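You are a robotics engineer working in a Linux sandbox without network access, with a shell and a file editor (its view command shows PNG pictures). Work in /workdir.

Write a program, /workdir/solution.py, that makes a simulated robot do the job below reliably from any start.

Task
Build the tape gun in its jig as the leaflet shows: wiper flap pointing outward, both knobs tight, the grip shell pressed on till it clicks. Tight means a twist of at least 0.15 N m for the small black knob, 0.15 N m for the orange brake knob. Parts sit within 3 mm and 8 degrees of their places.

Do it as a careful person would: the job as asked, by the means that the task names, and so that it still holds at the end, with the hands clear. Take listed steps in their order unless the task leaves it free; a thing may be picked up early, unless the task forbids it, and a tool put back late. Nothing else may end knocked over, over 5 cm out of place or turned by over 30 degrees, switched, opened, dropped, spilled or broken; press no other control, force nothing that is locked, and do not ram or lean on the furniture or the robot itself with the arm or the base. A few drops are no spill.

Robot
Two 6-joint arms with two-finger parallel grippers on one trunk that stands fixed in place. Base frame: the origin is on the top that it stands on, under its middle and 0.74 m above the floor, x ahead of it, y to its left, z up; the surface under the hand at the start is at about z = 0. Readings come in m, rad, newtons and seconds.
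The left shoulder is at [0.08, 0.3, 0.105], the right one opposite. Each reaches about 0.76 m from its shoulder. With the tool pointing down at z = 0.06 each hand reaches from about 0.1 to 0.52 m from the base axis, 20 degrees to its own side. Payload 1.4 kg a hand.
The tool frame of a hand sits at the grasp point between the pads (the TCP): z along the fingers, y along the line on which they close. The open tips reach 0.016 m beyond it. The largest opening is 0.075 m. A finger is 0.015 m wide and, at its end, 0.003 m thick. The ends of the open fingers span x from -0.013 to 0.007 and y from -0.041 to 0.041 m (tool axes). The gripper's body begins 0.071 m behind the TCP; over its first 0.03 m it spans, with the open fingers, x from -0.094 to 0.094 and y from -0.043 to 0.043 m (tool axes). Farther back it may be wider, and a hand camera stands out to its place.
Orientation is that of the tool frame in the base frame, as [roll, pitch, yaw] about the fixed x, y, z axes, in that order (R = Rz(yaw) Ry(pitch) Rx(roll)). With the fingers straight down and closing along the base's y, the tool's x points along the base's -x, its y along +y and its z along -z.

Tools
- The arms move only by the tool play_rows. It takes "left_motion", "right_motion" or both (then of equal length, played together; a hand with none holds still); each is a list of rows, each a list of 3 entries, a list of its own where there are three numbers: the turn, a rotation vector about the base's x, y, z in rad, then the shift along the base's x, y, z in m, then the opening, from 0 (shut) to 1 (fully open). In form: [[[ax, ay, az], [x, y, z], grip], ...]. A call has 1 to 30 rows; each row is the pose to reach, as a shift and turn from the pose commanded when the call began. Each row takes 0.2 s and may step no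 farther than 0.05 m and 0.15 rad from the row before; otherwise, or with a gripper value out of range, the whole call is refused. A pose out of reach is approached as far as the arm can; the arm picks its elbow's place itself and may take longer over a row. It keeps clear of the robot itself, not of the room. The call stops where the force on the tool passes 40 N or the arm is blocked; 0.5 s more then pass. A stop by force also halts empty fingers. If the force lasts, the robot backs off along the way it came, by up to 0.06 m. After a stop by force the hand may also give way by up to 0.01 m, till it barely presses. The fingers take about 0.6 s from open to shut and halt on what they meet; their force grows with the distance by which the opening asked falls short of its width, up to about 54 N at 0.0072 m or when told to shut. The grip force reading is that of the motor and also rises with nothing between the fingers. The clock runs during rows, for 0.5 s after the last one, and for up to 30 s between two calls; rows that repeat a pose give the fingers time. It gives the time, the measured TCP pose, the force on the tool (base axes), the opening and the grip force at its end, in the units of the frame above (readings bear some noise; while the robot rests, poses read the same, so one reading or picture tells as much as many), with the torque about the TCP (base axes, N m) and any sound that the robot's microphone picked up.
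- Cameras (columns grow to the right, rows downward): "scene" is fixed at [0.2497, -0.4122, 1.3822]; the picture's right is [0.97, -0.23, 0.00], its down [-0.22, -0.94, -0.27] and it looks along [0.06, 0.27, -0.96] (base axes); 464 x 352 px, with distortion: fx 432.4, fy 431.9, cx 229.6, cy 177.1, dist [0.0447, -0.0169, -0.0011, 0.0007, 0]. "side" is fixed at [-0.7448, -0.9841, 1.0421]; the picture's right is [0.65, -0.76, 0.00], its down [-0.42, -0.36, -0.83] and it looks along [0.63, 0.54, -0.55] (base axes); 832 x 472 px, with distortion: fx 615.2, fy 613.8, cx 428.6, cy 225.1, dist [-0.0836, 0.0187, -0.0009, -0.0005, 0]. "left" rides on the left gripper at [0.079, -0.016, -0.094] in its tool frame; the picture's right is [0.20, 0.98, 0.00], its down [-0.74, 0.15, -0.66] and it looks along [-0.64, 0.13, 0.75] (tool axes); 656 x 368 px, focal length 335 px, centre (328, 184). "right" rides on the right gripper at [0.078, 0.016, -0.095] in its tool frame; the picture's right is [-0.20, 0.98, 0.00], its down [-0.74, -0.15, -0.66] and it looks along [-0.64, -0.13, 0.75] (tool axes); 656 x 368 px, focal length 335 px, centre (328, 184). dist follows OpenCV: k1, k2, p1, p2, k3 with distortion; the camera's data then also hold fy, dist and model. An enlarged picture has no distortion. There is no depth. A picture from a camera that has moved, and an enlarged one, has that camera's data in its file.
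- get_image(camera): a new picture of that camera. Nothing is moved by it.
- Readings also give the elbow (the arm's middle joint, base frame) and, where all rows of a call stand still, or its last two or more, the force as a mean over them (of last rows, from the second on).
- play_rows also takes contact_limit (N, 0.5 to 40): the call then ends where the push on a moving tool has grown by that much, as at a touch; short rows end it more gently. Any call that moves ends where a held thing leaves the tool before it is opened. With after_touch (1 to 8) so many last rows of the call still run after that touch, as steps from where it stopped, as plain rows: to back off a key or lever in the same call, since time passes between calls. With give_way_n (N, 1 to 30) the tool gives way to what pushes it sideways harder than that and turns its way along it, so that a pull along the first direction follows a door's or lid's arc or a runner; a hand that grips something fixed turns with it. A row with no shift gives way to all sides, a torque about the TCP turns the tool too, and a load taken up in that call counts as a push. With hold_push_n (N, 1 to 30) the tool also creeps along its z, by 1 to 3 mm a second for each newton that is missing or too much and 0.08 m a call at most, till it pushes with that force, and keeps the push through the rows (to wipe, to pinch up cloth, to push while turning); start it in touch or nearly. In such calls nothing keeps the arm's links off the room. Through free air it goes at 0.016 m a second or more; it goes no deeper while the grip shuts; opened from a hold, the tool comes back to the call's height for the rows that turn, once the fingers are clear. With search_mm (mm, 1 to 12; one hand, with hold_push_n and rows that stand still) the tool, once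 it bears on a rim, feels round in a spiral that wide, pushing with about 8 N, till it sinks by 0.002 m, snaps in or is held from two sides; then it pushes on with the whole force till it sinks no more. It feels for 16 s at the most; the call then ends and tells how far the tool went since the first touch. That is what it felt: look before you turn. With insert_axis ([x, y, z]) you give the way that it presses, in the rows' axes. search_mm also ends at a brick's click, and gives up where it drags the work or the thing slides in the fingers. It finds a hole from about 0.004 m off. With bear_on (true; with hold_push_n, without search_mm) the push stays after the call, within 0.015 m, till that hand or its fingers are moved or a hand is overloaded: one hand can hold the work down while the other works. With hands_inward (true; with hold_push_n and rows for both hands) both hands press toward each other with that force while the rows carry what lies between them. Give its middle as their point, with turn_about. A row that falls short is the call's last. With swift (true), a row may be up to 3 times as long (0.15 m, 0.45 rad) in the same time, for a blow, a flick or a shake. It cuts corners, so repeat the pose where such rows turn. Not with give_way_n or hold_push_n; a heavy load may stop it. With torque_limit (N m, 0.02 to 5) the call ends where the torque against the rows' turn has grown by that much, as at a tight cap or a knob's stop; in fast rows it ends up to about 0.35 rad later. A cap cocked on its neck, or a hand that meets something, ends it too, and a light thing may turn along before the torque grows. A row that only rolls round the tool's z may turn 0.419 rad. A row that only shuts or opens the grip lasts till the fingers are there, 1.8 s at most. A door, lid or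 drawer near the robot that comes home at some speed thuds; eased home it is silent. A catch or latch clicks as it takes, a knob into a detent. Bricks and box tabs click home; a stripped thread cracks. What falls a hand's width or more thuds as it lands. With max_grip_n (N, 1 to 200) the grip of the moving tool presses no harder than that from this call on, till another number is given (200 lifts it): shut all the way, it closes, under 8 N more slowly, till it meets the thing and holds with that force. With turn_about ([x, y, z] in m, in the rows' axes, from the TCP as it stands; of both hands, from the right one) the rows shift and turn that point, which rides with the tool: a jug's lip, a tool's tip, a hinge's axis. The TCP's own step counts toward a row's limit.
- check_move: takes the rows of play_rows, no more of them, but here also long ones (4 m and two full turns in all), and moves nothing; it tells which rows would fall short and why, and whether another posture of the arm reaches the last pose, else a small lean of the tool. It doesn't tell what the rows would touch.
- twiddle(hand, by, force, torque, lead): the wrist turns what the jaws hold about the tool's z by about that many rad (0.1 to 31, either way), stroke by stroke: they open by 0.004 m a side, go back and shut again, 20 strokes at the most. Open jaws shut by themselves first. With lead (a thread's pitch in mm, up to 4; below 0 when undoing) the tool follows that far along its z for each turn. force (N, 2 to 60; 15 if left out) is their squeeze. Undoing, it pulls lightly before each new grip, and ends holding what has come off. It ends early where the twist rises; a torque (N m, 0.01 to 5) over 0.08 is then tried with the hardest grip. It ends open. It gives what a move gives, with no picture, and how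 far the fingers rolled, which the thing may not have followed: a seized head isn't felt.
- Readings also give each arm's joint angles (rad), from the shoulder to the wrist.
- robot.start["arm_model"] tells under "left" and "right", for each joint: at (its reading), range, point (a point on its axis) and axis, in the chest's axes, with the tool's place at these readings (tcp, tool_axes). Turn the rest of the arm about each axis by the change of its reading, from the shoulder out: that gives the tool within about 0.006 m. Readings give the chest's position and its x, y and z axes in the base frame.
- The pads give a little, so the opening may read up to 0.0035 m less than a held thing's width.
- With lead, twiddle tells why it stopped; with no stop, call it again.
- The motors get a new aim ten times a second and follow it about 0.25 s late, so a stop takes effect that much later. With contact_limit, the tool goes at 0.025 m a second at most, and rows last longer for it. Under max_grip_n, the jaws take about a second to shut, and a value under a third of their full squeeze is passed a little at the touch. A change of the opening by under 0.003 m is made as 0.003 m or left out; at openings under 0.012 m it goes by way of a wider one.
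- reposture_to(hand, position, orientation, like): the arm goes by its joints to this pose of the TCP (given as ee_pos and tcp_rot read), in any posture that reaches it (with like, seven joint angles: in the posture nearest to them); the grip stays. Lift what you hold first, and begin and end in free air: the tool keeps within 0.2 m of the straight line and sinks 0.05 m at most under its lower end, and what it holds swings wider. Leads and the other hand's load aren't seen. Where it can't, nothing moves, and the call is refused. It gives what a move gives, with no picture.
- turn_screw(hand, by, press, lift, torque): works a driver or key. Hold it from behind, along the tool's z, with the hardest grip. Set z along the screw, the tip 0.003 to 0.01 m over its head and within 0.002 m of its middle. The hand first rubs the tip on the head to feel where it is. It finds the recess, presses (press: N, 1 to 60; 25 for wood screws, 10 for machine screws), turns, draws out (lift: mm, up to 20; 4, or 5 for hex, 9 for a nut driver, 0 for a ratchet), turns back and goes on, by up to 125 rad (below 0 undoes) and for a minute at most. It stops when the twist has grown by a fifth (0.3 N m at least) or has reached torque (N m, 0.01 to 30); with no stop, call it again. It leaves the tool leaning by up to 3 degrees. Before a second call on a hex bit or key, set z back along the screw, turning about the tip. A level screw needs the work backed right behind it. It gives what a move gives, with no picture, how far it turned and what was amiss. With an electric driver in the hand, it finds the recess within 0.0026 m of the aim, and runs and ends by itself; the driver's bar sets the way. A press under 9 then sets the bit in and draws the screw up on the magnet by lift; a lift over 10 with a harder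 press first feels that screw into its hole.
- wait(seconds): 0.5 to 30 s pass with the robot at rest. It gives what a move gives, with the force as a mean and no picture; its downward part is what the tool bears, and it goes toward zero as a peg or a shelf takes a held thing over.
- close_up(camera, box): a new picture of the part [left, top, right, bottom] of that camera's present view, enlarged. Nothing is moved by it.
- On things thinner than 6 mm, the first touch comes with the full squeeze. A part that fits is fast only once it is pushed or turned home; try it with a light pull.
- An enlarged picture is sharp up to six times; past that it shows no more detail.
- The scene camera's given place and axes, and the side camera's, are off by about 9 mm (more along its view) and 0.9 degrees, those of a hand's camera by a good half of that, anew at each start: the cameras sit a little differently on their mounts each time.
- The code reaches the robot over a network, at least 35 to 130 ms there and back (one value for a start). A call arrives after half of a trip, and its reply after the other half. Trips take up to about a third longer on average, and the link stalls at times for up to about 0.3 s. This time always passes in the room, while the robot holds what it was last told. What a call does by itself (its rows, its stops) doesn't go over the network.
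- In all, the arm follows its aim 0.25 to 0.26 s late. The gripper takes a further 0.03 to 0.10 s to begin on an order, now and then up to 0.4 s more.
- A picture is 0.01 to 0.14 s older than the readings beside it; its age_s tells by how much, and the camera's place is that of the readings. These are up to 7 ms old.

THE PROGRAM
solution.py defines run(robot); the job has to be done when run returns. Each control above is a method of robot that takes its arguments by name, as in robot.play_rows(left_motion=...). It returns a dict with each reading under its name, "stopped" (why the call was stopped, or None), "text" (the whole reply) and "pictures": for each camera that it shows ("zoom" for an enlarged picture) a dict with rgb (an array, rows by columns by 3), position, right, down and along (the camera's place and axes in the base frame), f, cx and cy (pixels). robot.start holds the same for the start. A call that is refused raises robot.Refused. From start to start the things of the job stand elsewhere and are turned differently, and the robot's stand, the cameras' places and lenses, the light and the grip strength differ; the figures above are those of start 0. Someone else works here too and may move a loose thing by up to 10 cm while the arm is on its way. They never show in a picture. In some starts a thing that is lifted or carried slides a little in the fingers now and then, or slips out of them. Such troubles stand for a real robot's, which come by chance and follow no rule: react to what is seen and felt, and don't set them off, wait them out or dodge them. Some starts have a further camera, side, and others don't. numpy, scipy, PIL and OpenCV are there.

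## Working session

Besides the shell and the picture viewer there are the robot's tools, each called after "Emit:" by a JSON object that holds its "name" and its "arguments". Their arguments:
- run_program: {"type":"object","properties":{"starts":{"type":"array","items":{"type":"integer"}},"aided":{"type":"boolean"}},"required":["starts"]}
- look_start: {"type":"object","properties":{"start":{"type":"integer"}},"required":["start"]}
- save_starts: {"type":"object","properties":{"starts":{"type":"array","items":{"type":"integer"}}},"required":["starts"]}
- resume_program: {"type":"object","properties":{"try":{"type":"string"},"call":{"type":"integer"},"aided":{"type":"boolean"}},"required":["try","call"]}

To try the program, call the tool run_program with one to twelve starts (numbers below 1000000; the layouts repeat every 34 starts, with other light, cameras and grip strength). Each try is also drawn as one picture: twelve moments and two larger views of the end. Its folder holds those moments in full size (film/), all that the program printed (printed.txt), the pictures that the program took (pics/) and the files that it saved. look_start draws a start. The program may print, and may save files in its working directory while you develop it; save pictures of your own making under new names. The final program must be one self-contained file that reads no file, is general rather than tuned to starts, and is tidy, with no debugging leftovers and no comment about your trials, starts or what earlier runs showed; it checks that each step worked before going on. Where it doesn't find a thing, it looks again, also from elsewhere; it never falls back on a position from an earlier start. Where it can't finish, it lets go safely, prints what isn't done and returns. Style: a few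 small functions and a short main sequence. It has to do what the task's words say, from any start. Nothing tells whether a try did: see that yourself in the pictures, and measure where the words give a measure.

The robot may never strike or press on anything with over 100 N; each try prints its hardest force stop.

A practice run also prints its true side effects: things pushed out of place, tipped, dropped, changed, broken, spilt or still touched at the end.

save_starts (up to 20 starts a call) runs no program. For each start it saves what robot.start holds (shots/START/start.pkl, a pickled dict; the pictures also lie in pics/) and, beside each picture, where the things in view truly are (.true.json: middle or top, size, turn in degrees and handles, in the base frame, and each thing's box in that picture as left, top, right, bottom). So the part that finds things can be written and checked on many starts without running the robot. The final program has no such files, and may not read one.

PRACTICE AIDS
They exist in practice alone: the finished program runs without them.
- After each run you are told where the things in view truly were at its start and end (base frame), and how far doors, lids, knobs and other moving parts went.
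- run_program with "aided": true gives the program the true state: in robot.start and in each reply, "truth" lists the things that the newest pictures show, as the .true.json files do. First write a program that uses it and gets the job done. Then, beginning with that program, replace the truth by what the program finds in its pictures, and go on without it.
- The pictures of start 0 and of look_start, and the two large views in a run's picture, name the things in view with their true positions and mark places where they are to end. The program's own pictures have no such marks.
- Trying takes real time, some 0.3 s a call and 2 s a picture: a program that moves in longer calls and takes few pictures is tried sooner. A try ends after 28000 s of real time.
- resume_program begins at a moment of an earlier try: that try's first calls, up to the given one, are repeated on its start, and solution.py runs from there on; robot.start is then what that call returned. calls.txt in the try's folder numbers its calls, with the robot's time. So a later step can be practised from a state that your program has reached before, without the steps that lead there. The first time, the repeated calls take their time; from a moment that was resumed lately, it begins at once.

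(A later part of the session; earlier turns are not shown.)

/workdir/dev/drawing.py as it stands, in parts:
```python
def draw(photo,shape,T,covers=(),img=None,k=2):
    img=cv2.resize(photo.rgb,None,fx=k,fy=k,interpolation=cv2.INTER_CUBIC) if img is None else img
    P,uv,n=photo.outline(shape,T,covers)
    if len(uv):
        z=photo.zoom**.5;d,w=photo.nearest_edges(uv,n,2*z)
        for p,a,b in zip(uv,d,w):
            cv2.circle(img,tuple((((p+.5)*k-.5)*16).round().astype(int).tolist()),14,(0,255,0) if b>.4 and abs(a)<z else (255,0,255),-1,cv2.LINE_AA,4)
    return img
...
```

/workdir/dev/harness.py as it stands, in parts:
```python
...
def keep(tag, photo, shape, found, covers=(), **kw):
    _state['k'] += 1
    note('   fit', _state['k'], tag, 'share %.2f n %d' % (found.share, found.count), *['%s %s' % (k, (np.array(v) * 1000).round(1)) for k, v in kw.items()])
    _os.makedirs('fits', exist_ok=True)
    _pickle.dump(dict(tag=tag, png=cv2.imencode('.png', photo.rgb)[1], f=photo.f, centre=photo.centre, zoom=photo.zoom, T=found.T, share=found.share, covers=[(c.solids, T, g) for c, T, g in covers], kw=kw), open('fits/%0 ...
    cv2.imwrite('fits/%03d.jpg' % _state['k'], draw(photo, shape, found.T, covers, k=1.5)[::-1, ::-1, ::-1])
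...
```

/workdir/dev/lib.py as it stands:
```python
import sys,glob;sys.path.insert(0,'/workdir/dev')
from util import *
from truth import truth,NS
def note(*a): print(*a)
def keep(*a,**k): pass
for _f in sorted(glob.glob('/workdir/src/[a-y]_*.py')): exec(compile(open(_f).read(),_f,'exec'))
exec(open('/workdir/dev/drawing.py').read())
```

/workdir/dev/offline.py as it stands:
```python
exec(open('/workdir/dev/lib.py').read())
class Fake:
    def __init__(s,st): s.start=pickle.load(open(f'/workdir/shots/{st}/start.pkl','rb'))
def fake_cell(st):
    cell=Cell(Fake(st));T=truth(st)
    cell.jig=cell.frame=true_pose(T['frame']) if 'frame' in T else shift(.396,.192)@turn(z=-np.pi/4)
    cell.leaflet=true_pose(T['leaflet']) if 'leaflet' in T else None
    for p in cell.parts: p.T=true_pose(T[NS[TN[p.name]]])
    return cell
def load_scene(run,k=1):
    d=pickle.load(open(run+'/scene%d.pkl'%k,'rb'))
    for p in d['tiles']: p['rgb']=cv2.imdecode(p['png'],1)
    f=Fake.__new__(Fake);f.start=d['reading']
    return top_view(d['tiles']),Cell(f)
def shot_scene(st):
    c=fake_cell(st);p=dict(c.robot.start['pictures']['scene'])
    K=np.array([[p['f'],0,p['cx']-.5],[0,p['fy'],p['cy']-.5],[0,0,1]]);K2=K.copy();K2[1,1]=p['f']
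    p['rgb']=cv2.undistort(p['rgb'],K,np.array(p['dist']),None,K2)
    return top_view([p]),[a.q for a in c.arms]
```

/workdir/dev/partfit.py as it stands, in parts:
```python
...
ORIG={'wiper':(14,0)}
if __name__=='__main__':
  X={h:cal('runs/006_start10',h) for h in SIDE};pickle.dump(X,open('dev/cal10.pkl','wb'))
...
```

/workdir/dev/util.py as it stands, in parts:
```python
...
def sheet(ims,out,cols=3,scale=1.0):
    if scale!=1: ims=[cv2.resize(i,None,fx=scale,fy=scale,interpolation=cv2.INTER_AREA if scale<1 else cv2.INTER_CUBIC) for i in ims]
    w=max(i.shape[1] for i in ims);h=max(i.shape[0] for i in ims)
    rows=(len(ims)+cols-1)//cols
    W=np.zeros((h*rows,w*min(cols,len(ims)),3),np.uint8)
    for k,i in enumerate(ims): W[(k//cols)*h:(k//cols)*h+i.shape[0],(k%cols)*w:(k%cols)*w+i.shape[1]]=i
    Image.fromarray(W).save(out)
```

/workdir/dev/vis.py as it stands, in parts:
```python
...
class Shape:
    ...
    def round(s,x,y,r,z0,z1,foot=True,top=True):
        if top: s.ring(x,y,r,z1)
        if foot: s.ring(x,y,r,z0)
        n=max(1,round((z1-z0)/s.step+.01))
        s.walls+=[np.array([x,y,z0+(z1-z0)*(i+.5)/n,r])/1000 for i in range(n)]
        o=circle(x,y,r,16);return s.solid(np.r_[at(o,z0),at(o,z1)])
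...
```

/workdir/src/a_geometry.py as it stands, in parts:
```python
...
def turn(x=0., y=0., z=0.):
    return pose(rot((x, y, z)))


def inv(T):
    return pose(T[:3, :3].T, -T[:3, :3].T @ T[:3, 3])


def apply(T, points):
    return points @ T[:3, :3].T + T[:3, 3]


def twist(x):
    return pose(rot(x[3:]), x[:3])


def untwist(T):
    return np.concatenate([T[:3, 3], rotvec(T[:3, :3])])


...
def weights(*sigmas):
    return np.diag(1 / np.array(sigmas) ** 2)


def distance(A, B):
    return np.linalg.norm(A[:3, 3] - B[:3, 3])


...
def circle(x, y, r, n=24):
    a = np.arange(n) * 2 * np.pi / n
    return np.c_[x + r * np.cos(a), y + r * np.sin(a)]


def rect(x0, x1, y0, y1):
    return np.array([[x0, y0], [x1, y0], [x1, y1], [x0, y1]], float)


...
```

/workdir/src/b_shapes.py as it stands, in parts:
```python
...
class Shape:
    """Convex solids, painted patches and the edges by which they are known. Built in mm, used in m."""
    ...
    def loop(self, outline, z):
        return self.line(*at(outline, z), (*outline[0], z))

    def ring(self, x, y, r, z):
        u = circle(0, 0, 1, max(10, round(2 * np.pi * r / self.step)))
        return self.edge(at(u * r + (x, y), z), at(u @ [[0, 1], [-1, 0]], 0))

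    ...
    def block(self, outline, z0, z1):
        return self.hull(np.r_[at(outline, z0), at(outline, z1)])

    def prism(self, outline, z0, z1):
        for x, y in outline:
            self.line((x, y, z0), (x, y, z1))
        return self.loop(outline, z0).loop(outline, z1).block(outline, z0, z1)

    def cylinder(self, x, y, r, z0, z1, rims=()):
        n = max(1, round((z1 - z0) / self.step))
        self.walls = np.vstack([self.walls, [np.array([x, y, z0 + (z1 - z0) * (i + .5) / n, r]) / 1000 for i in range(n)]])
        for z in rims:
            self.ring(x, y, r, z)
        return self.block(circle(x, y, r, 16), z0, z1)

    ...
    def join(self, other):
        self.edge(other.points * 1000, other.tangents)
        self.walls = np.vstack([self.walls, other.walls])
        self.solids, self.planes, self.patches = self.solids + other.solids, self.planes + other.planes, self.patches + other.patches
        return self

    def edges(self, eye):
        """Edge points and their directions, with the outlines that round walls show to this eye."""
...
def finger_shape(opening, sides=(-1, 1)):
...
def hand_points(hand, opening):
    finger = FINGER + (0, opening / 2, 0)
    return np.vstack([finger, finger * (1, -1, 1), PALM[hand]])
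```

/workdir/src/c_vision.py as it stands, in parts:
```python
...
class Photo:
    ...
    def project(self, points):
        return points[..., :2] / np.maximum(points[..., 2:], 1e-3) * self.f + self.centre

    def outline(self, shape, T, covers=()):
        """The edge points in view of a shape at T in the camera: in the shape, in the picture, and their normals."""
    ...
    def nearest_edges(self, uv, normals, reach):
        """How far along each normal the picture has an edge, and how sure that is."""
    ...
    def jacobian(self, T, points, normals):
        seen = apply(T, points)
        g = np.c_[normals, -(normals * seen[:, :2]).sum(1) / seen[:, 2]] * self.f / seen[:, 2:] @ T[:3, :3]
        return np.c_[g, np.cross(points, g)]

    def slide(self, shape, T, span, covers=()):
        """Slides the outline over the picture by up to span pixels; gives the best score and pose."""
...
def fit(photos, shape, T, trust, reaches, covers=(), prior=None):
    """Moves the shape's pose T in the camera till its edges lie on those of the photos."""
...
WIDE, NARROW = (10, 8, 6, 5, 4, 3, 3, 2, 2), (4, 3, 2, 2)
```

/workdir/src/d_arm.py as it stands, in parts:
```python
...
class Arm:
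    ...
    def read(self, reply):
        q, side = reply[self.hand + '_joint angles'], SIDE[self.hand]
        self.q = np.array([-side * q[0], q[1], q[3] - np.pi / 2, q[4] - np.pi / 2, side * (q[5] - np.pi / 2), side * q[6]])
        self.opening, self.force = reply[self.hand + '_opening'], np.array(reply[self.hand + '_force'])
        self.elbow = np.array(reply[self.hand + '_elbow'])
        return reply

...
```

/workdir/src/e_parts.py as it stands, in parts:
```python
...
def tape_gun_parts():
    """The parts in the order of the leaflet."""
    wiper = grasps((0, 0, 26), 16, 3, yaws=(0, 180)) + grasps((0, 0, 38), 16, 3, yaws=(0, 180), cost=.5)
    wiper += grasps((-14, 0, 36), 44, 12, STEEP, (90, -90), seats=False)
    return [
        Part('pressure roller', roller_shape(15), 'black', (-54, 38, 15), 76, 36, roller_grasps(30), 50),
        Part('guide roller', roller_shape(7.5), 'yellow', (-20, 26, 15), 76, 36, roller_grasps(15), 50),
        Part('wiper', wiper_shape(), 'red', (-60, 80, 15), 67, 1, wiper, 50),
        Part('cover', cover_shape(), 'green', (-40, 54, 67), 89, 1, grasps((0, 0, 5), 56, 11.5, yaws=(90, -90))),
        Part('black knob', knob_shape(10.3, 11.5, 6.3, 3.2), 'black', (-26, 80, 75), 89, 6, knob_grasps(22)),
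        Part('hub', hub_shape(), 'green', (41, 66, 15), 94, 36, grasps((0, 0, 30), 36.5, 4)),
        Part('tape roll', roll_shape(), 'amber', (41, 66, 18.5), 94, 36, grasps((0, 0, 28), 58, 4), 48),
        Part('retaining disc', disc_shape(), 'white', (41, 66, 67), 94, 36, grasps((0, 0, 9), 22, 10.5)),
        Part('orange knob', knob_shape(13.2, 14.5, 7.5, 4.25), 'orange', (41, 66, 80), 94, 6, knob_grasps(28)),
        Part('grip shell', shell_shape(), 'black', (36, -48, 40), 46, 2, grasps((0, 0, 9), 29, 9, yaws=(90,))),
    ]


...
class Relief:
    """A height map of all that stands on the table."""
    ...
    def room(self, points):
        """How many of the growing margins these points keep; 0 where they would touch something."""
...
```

View /workdir/view/a.png

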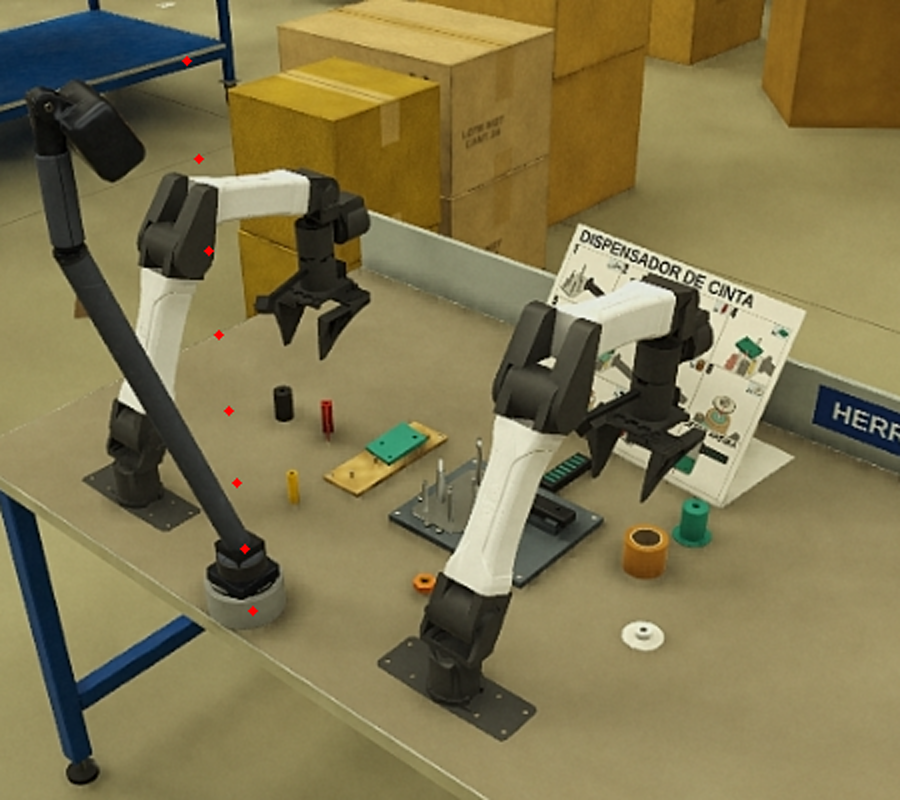

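```bash
cd /workdir; cat > dev/guard.py <<'EOF'
exec(open('/workdir/dev/offline.py').read())
out,q0,q1=pickle.load(open('runs/026_start10/probe.pkl','rb'))
D=[("meet" in r['text'],T,q,r['text']) for T,q,r in out if ('meet' in r['text'] and 'another' not in r['text']) or 'every' in r['text']]
D=[d for d in D if d[2][0]>-1.9 and d[1][1,3]>-.1]
pts=hand_points('left',.075);P=[apply(T,pts) for b,T,q,t in D];bad=np.array([d[0] for d in D])
def model(x):
    r1,h1,r2,h2,r3,h3,px,py=x
    R=Shape().block(circle(0,0,r1),0,h1).block(circle(0,0,r2),0,h2)
    for z in range(100,600,25): R.block(circle(-.36*(z-100),0,22,12),0,z+25)
    for s in 1,-1: R.block(circle(60,300*s,r3),0,h3).block(rect(60-px,60+px,300*s-py,300*s+py),0,12)
    return R
for x in [(52,45,40,115,55,170,40,105),(55,60,50,125,60,170,40,105),(55,60,50,125,70,170,40,105),(55,60,50,125,80,120,40,105),(55,60,50,125,80,170,40,105),(55,60,50,125,60,300,40,105)]:
    rel=Relief([(model(x),np.eye(4))]);room=np.array([rel.room(p) for p in P]);near=np.array([np.linalg.norm(d[1][:2,3])<np.linalg.norm(d[1][:2,3]-(.06,.3)) for d in D])
    print(x,[[(int((bad&(room==k)&s).sum()),int((~bad&(room==k)&s).sum())) for k in range(5)] for s in (near,~near)])
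F=np.array([[b,np.linalg.norm(T[:2,3]-(.06,.3))*1000,T[2,3]*1000,*(q[1:]*100)] for (b,T,q,t),n in zip(D,near) if not n]);np.set_printoptions(precision=0)
for c,name in (1,'radius'),(4,'q3'),(3,'q2'):
    S=F[np.argsort(F[:,c])];print(name,' '.join('%d%s'%(r[c],'X' if r[0] else '') for r in S[::2]))
EOF
python3 dev/guard.py
```

```text
(52, 45, 40, 115, 55, 170, 40, 105) [[(27, 9), (1, 3), (0, 1), (1, 11), (0, 93)], [(74, 23), (6, 5), (3, 2), (2, 22), (2, 135)]]
(55, 60, 50, 125, 60, 170, 40, 105) [[(29, 16), (0, 3), (0, 3), (0, 10), (0, 85)], [(80, 29), (2, 5), (2, 5), (2, 25), (1, 123)]]
(55, 60, 50, 125, 70, 170, 40, 105) [[(29, 16), (0, 3), (0, 3), (0, 10), (0, 85)], [(83, 47), (0, 10), (2, 6), (1, 13), (1, 111)]]
(55, 60, 50, 125, 80, 120, 40, 105) [[(29, 16), (0, 3), (0, 3), (0, 10), (0, 85)], [(79, 31), (1, 7), (0, 6), (4, 18), (3, 125)]]
(55, 60, 50, 125, 80, 170, 40, 105) [[(29, 16), (0, 3), (0, 3), (0, 10), (0, 85)], [(83, 65), (1, 1), (1, 8), (2, 25), (0, 88)]]
(55, 60, 50, 125, 60, 300, 40, 105) [[(29, 17), (0, 3), (0, 3), (0, 10), (0, 84)], [(81, 52), (2, 5), (1, 4), (2, 22), (1, 104)]]
radius 35X 42X 54X 58X 62X 67X 70X 73X 75X 78X 79X 80X 82X 82 85X 85X 87X 88X 92X 95X 96X 97 97X 97X 99X 101 102X 102 103X 103X 104X 107X 108 108 109X 111 113X 113 116X 121 122X 124 125 126 127X 127 128X 129X 130X 130 131 132X 132X 134 135X 135 136 137 138 138 141 141 142 143 143 143 144 145 146 146 148 149 150 151 151 152 153 154 155 156 156 156 156X 158 158 159 160 160 160 161 162 163 163 165 166 167 167 167 168 169 170 170 171 172 173 173X 174 174 174 175 175 176X 177 178 179 180 181 182 182 185 187 187 188 189 189 193 194 194 194 195 195 195 196 197 198 198 199
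q3 28 30 31 36 39 42 42 42 45 48 48 50 51 51 52 52 53 53 55 56 56 56 57 58 59 60 61 62 62 62 63 63 64 64 64 65 65 66 66 66 67 67 68 68 69X 69 70 70 70 70 71 71 71 72X 72 73 74 74X 74 74 74 76 76 76 77 77 77 78 78 78 79 80 81 81X 81X 82 82X 82X 82 83X 83 84 84 84 85 85 86 86 87X 87 88X 88 88X 89 89X 89 90X 90 91X 92 92 92X 94X 94X 94X 95X 95X 96X 96X 96X 97X 98X 99 99X 100 100X 101X 101X 102X 102X 103X 103X 103X 104X 105X 105X 105X 106X 106X 106X 107X 108X 109 110X 110X 110X 115X
q2 -123X -119X -116X -116 -114X -110X -102X -100X -94 -93X -90 -89X -88 -87 -86 -83X -82X -80X -78 -77X -74X -73X -71 -69 -69 -69X -68 -68 -66 -65X -64 -64X -63X -62X -62X -60X -60 -58 -57 -56 -55X -55 -54 -53 -53 -53 -52X -51X -51 -50 -50X -49 -48 -48 -48X -47 -47X -47 -46 -46 -46 -45X -44 -44X -43 -42 -41 -41X -40X -40 -39 -39 -39 -38 -38 -37X -37 -36 -36 -36 -35 -35 -34X -34 -33X -33 -32 -32 -31 -31 -31 -30 -30 -29X -28 -28 -27 -26 -25 -24 -24 -24X -24 -23 -23 -21 -21 -21X -20 -20 -20 -19 -18 -18 -17 -17 -15 -14 -14X -12X -12 -9 -8 -7 -4X -3 -3 -2 -2 -1 0 1 7 11 13 17 30
```

```bash
cd /workdir; cat >> dev/offline.py <<'EOF'
def mkphoto(d):
    p=Photo(dict(rgb=cv2.imdecode(d['png'],1),f=d['f'],cx=d['centre'][0]+.5,cy=d['centre'][1]+.5,right=(1,0,0),down=(0,1,0),along=(0,0,1),position=(0,0,0)));p.zoom=d['zoom'];return p
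def hovers(name=None):
    for f in sorted(glob.glob('/workdir/runs/025_*/hover.pkl')):
        for h in pickle.load(open(f,'rb')):
            if name in (None,h['name']): h['run']=f.split('/')[-2];yield h
EOF
python3 - <<'EOF'
exec(open('/workdir/dev/offline.py').read())
ims=[]
for p in tape_gun_parts():
    H=list(hovers(p.name))
    for h in (H[1],H[-2]): ims.append(mkphoto(h['photos'][1]).rgb[::-1,::-1][:,110:546])
sheet(ims,'view/a.png',4,1.05)
EOF
```

```text
(no output)
```

View /workdir/view/a.png

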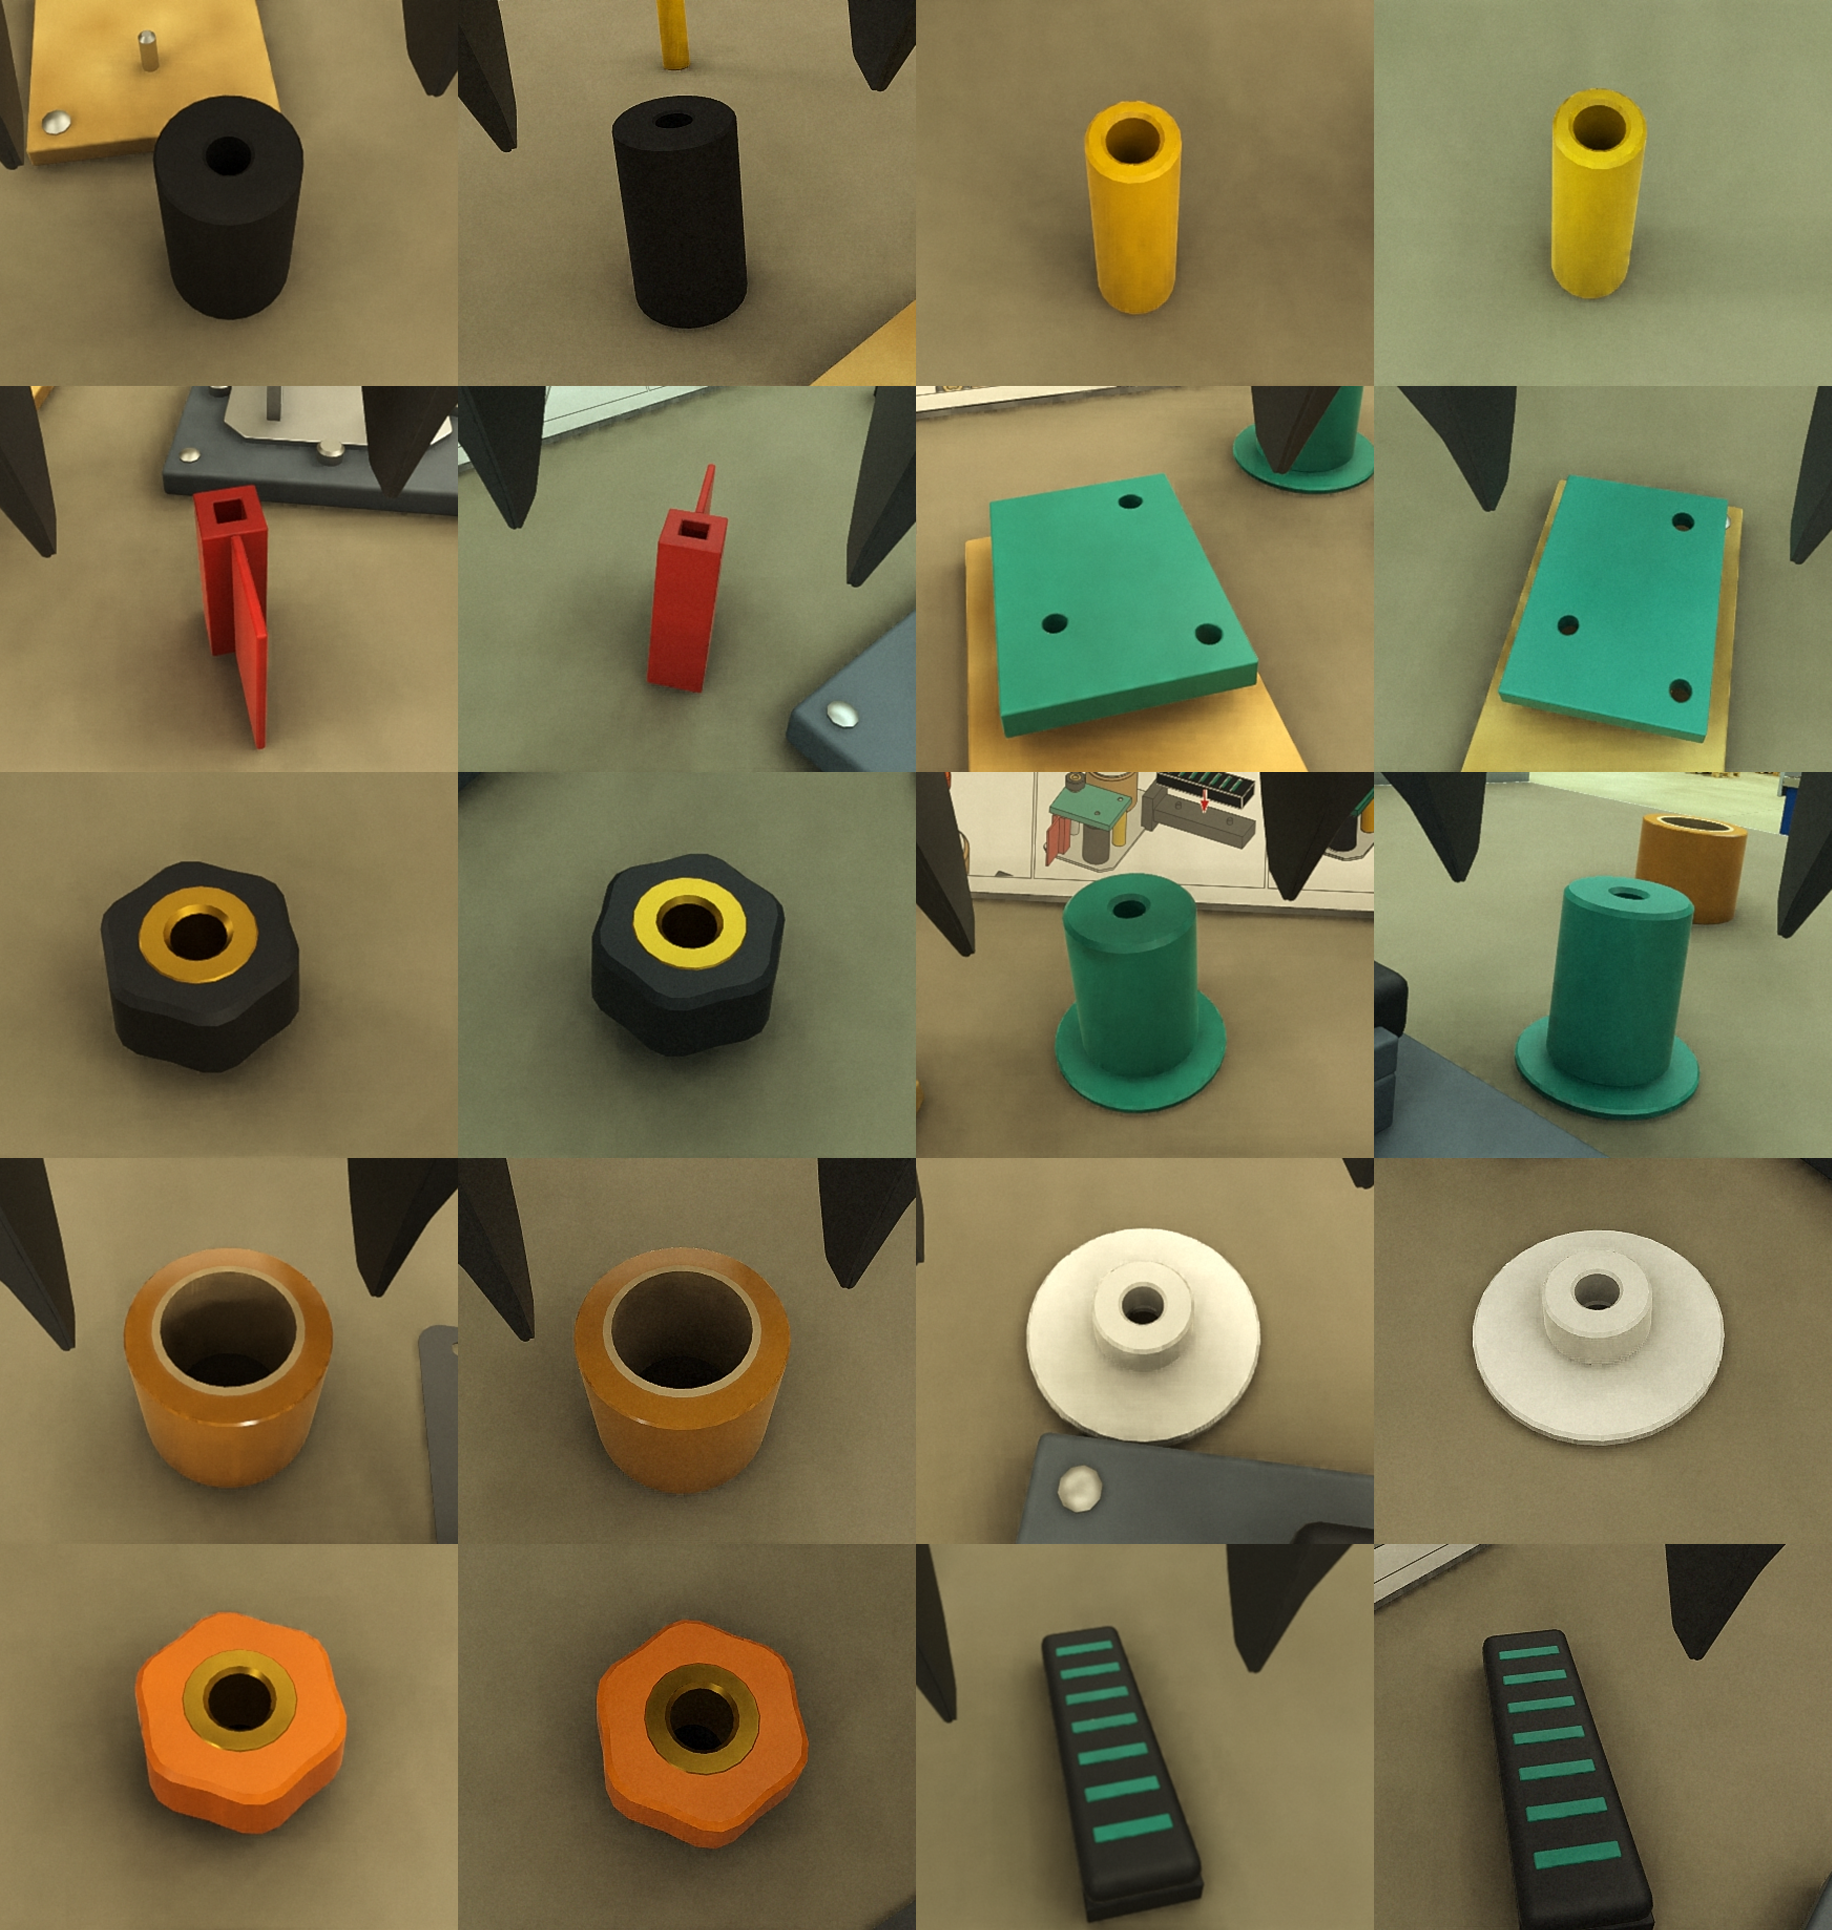

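```bash
cd /workdir; cat > dev/dims.py <<'EOF'
exec(open('/workdir/dev/offline.py').read())
def roller(r,c,bore,cb,h):
    s=Shape().cylinder(0,0,r,c,h-c,[c,h-c]).ring(0,0,r-c,h);return s.ring(0,0,bore,h-cb)
def knob(a,b,b2,z0,z1,k,z2,brass,zb,bore,zi,rc):
    t=np.arange(48)*np.pi/24;lobes=circle(0,0,1,48)*(a+b*np.cos(6*t)+b2*np.cos(12*t))[:,None]
    s=Shape().loop(lobes,z0).loop(lobes,z1).loop(lobes*k/10,z2).block(circle(0,0,a-b,12),z0,z1).block(circle(0,0,brass,12),0,z0)
    return s.ring(0,0,brass,zb).ring(0,0,bore,zi)
def hub(R,z0,z1,r,z2,r2,h,bore,zi):
    return Shape().cylinder(0,0,R,z0,z1,[z0,z1]).cylinder(0,0,r,z1+1,z2,[z2]).ring(0,0,r2,h).ring(0,0,bore,zi)
def roll(R,z0,z1,r2,h,core,bore,zi):
    return Shape().cylinder(0,0,R,z0,z1,[z0,z1]).ring(0,0,r2,h).ring(0,0,core,h).ring(0,0,bore,zi)
def wiper(w,h,L,t,z0,z1,hole):
    s=Shape().prism(rect(-w,w,-w,w),50-h,h).prism(rect(-L,-8,-t,t),z0,z1);return s.loop(rect(-hole,hole,-hole,hole),50).loop(rect(-hole,hole,-hole,hole),0)
def cover(a,b,z0,z1,x1,y1,r1,x2,y2,r2,x3,y3):
    s=Shape().prism(rect(-a,a,-b,b),z0,z1)
    for x,y,r in (x1,y1,r1),(x2,y2,r2),(x3,y3,r2): s.ring(x,y,r,8)
    return s
def shell(a,b,z0,a1,b1,z1,p,w,l,h,y0):
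    s=Shape().loop(rect(-a,a,-b,b),z0).block(rect(-a,a,-b,b),z0,z1).loop(rect(-a1,a1,-b1,b1),z1)
    for k in range(-3,4): s.loop(rect(-l,l,y0+k*p-w,y0+k*p+w),h)
    return s
M={'pressure roller':(roller,[15,.7,4.3,.7,50],{0:.03,4:.05}),'guide roller':(roller,[7.5,.7,4.3,.7,50],{0:.03,4:.05}),
'black knob':(knob,[10.9,.6,0,5,14.8,9.4,15.5,6.3,16,3.2,15.2,4],{8:.03}),'orange knob':(knob,[13.8,.7,0,5,14.8,9.4,15.5,7.5,16,4.25,15.2,5],{8:.03}),
'hub':(hub,[27,.7,2.6,18.24,51,17.3,52,4.5,51.1],{0:.03,6:.05}),'retaining disc':(hub,[26,.7,2.5,10.93,12.3,10.2,13,4.5,12.4],{0:.03,6:.05}),
'tape roll':(roll,[29,.5,47.2,28.3,48,21.2,18.86,47.8],{0:.03,4:.05}),'wiper':(wiper,[8,50,35.9,1,.5,49.5,3.7],{1:.1}),
'cover':(cover,[28,38,.1,7.9,14,26,3.65,20,-28,3.06,-14,-16],{0:.1,1:.1,3:.1}),'grip shell':(shell,[14,49,0.2,14,49,14.5,12,2,10.1,16,0],{9:.1})}
def solve(name):
    f,p0,tight=M[name];p0=np.array(p0,float);p=p0.copy();sig=np.array([tight.get(i,.6) for i in range(len(p))]);part=[q for q in tape_gun_parts() if q.name==name][0]
    V=[]
    for h in hovers(name):
        ph=[mkphoto(d) for d in h['photos']];E=inv(h['camera'])@h['T'];covers=[(finger_shape(h['opening']),inv(h['mount']),.0015)]
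        shapes={q.name:q.shape for q in tape_gun_parts()};covers+=[(shapes[n],inv(h['camera'])@T,.002) for n,T in h['others'] if n!=name]
        s=f(*p);free=weights(.01,.01,.005,*([.1,.1] if name in('cover','wiper') else [.01,.01]),.001 if part.round else .2)
        starts=[E@turn(z=a) for a in ((0,.26,.52,.78) if 'knob' in name else (0,))] if name!='cover' else [E@turn(x=a) for a in(-.17,0,.17)]
        F=max((fit(ph,s,fit(ph[:1],s,ph[0].slide(s,T,15,covers)[1],free,WIDE[2:],covers).T,free,NARROW,covers) for T in starts),key=lambda F:F.share)
        if F.share>.35 and distance(F.T,E)<.012: V.append([ph[1],F.T,E,covers,h])
    for reach in 5,4,3,3,2.5,2.5,2,2:
        n=len(p);A=np.zeros((n+6*len(V),)*2);b=np.zeros(len(A));A[:n,:n]+=np.diag(1/sig**2);b[:n]+=(p0-p)/sig**2;shares=[]
        s=f(*p);ds=[f(*(p+d)) for d in np.eye(n)*1e-4]
        for i,(ph,T,E,covers,h) in enumerate(V):
            eye=inv(T)[:3,3];P,uv,nrm=ph.outline(s,T,covers);allP=s.edges(eye)[0]
            from scipy.spatial import cKDTree
            idx=cKDTree(allP).query(P)[1];off,sure=ph.nearest_edges(uv,nrm,reach*1.5)
            Jp=np.array([((ph.project(apply(T,d.edges(eye)[0][idx]))-uv)*nrm).sum(1)/1e-4 if len(d.edges(eye)[0])==len(allP) else 0*off for d in ds]).T
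            Jp[abs(Jp)>100]=0
            J=np.zeros((len(uv),len(A)));J[:,:n]=Jp;J[:,n+6*i:n+6*i+6]=ph.jacobian(T,P,nrm)
            w=sure/(1+(off/(.5*reach))**2)**2*.3;A+=J.T*w@J;b+=J.T*w@off;shares.append(np.mean(sure*(abs(off)<1.5)))
            tr=weights(.0012,.0012,.0012,*([.1,.1] if name in('cover','wiper') else [.005,.005]),.001 if part.round else 1);k=slice(n+6*i,n+6*i+6)
            x=untwist(inv(T)@E)
            if 'knob' in name: x=np.r_[(inv(T)@E)[:3,3],np.cross((0,0,1),(inv(T)@E)[:3,2])]
            A[k,k]+=tr;b[k]+=tr@x
        x=np.linalg.solve(A,b);p+=x[:n]
        for i,v in enumerate(V): v[1]=v[1]@twist(x[n+6*i:n+6*i+6])
    import inspect
    print(name,len(V),'share %.2f'%np.mean(shares),dict(zip(inspect.signature(f).parameters,p.round(2).tolist())))
    D=np.array([T[:3,3]-E[:3,3] for ph,T,E,c,h in V])*1000;print('    cam-frame err mean',D.mean(0).round(1),'sd',D.std(0).round(1), 'yaw',[round(np.degrees(untwist(inv(E)@T)[5]))%60 for ph,T,E,c,h in V] if 'knob' in name else '')
    return [draw(v[0],f(*p),v[1],v[3],k=1.3)[::-1,::-1][:,150:700] for v in V[1:3]]
if __name__=='__main__':
    ims=[]
    for name in sys.argv[1:] or M: ims+=solve(name)[:1 if len(sys.argv)==1 else 2]
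    sheet(ims,'view/a.png',4 if len(ims)>4 else 2,.9)
EOF
time python3 dev/dims.py
```

```text
pressure roller 9 share 0.88 {'r': 15.06, 'c': 0.06, 'bore': 4.52, 'cb': 0.05, 'h': 49.88}
    cam-frame err mean [ 1.7 -0.1  1.3] sd [1.4 1.2 1.2] yaw 
guide roller 9 share 0.84 {'r': 7.47, 'c': 0.71, 'bore': 4.19, 'cb': 0.67, 'h': 50.01}
    cam-frame err mean [0.9 0.4 0.1] sd [1.1 1.2 1. ] yaw 
black knob 8 share 0.78 {'a': 11.45, 'b': 0.58, 'b2': -0.0, 'z0': 5.74, 'z1': 14.75, 'k': 9.18, 'z2': 15.81, 'brass': 6.73, 'zb': 16.0, 'bore': 3.34, 'zi': 15.18, 'rc': 4.0}
    cam-frame err mean [ 1.3  0.3 -0. ] sd [1.8 1.2 0.3] yaw [30, 30, 30, 30, 30, 30, 29, 30]
orange knob 9 share 0.81 {'a': 14.31, 'b': 0.72, 'b2': -0.0, 'z0': 5.91, 'z1': 14.97, 'k': 9.34, 'z2': 16.12, 'brass': 7.87, 'zb': 16.0, 'bore': 4.36, 'zi': 15.29, 'rc': 5.0}
    cam-frame err mean [-0.2  0.7  0.1] sd [1.3 0.5 0.8] yaw [30, 30, 30, 30, 30, 30, 30, 30, 30]
hub 9 share 0.78 {'R': 26.99, 'z0': 1.01, 'z1': 2.53, 'r': 18.2, 'z2': 50.56, 'r2': 16.9, 'h': 52.0, 'bore': 4.47, 'zi': 50.61}
    cam-frame err mean [-0.1 -0.1  0.3] sd [1.  0.9 0.7] yaw 
retaining disc 8 share 0.85 {'R': 26.02, 'z0': 2.28, 'z1': 2.29, 'r': 10.96, 'z2': 12.27, 'r2': 10.26, 'h': 13.0, 'bore': 4.47, 'zi': 12.38}
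    cam-frame err mean [-0.5  0.2 -0.4] sd [0.8 1.  0.6] yaw 
tape roll 9 share 0.77 {'R': 28.99, 'z0': 0.22, 'z1': 47.47, 'r2': 28.54, 'h': 48.01, 'core': 21.24, 'bore': 18.85, 'zi': 48.05}
    cam-frame err mean [-0.3  1.   0.3] sd [0.9 1.3 0.7] yaw 
wiper 8 share 0.86 {'w': 7.91, 'h': 49.93, 'L': 35.6, 't': 1.09, 'z0': 0.14, 'z1': 50.06, 'hole': 3.68}
    cam-frame err mean [0.4 0.7 0.3] sd [1.4 0.9 0.7] yaw 
cover 9 share 0.93 {'a': 27.97, 'b': 38.04, 'z0': 0.52, 'z1': 7.87, 'x1': 13.99, 'y1': 26.01, 'r1': 3.6, 'x2': 20.01, 'y2': -28.12, 'r2': 3.06, 'x3': -14.07, 'y3': -16.1}
    cam-frame err mean [ 0.6  0.1 -0.1] sd [1.1 0.5 0.8] yaw 
grip shell 8 share 0.90 {'a': 14.6, 'b': 49.94, 'z0': 0.28, 'a1': 14.79, 'b1': 49.73, 'z1': 13.34, 'p': 12.0, 'w': 2.0, 'l': 9.99, 'h': 16.07, 'y0': 0.1}
    cam-frame err mean [ 0.4  0.6 -0.3] sd [1.2 0.9 1.4] yaw 
real	0m22.753s
user	0m26.201s
sys	0m0.327s
```

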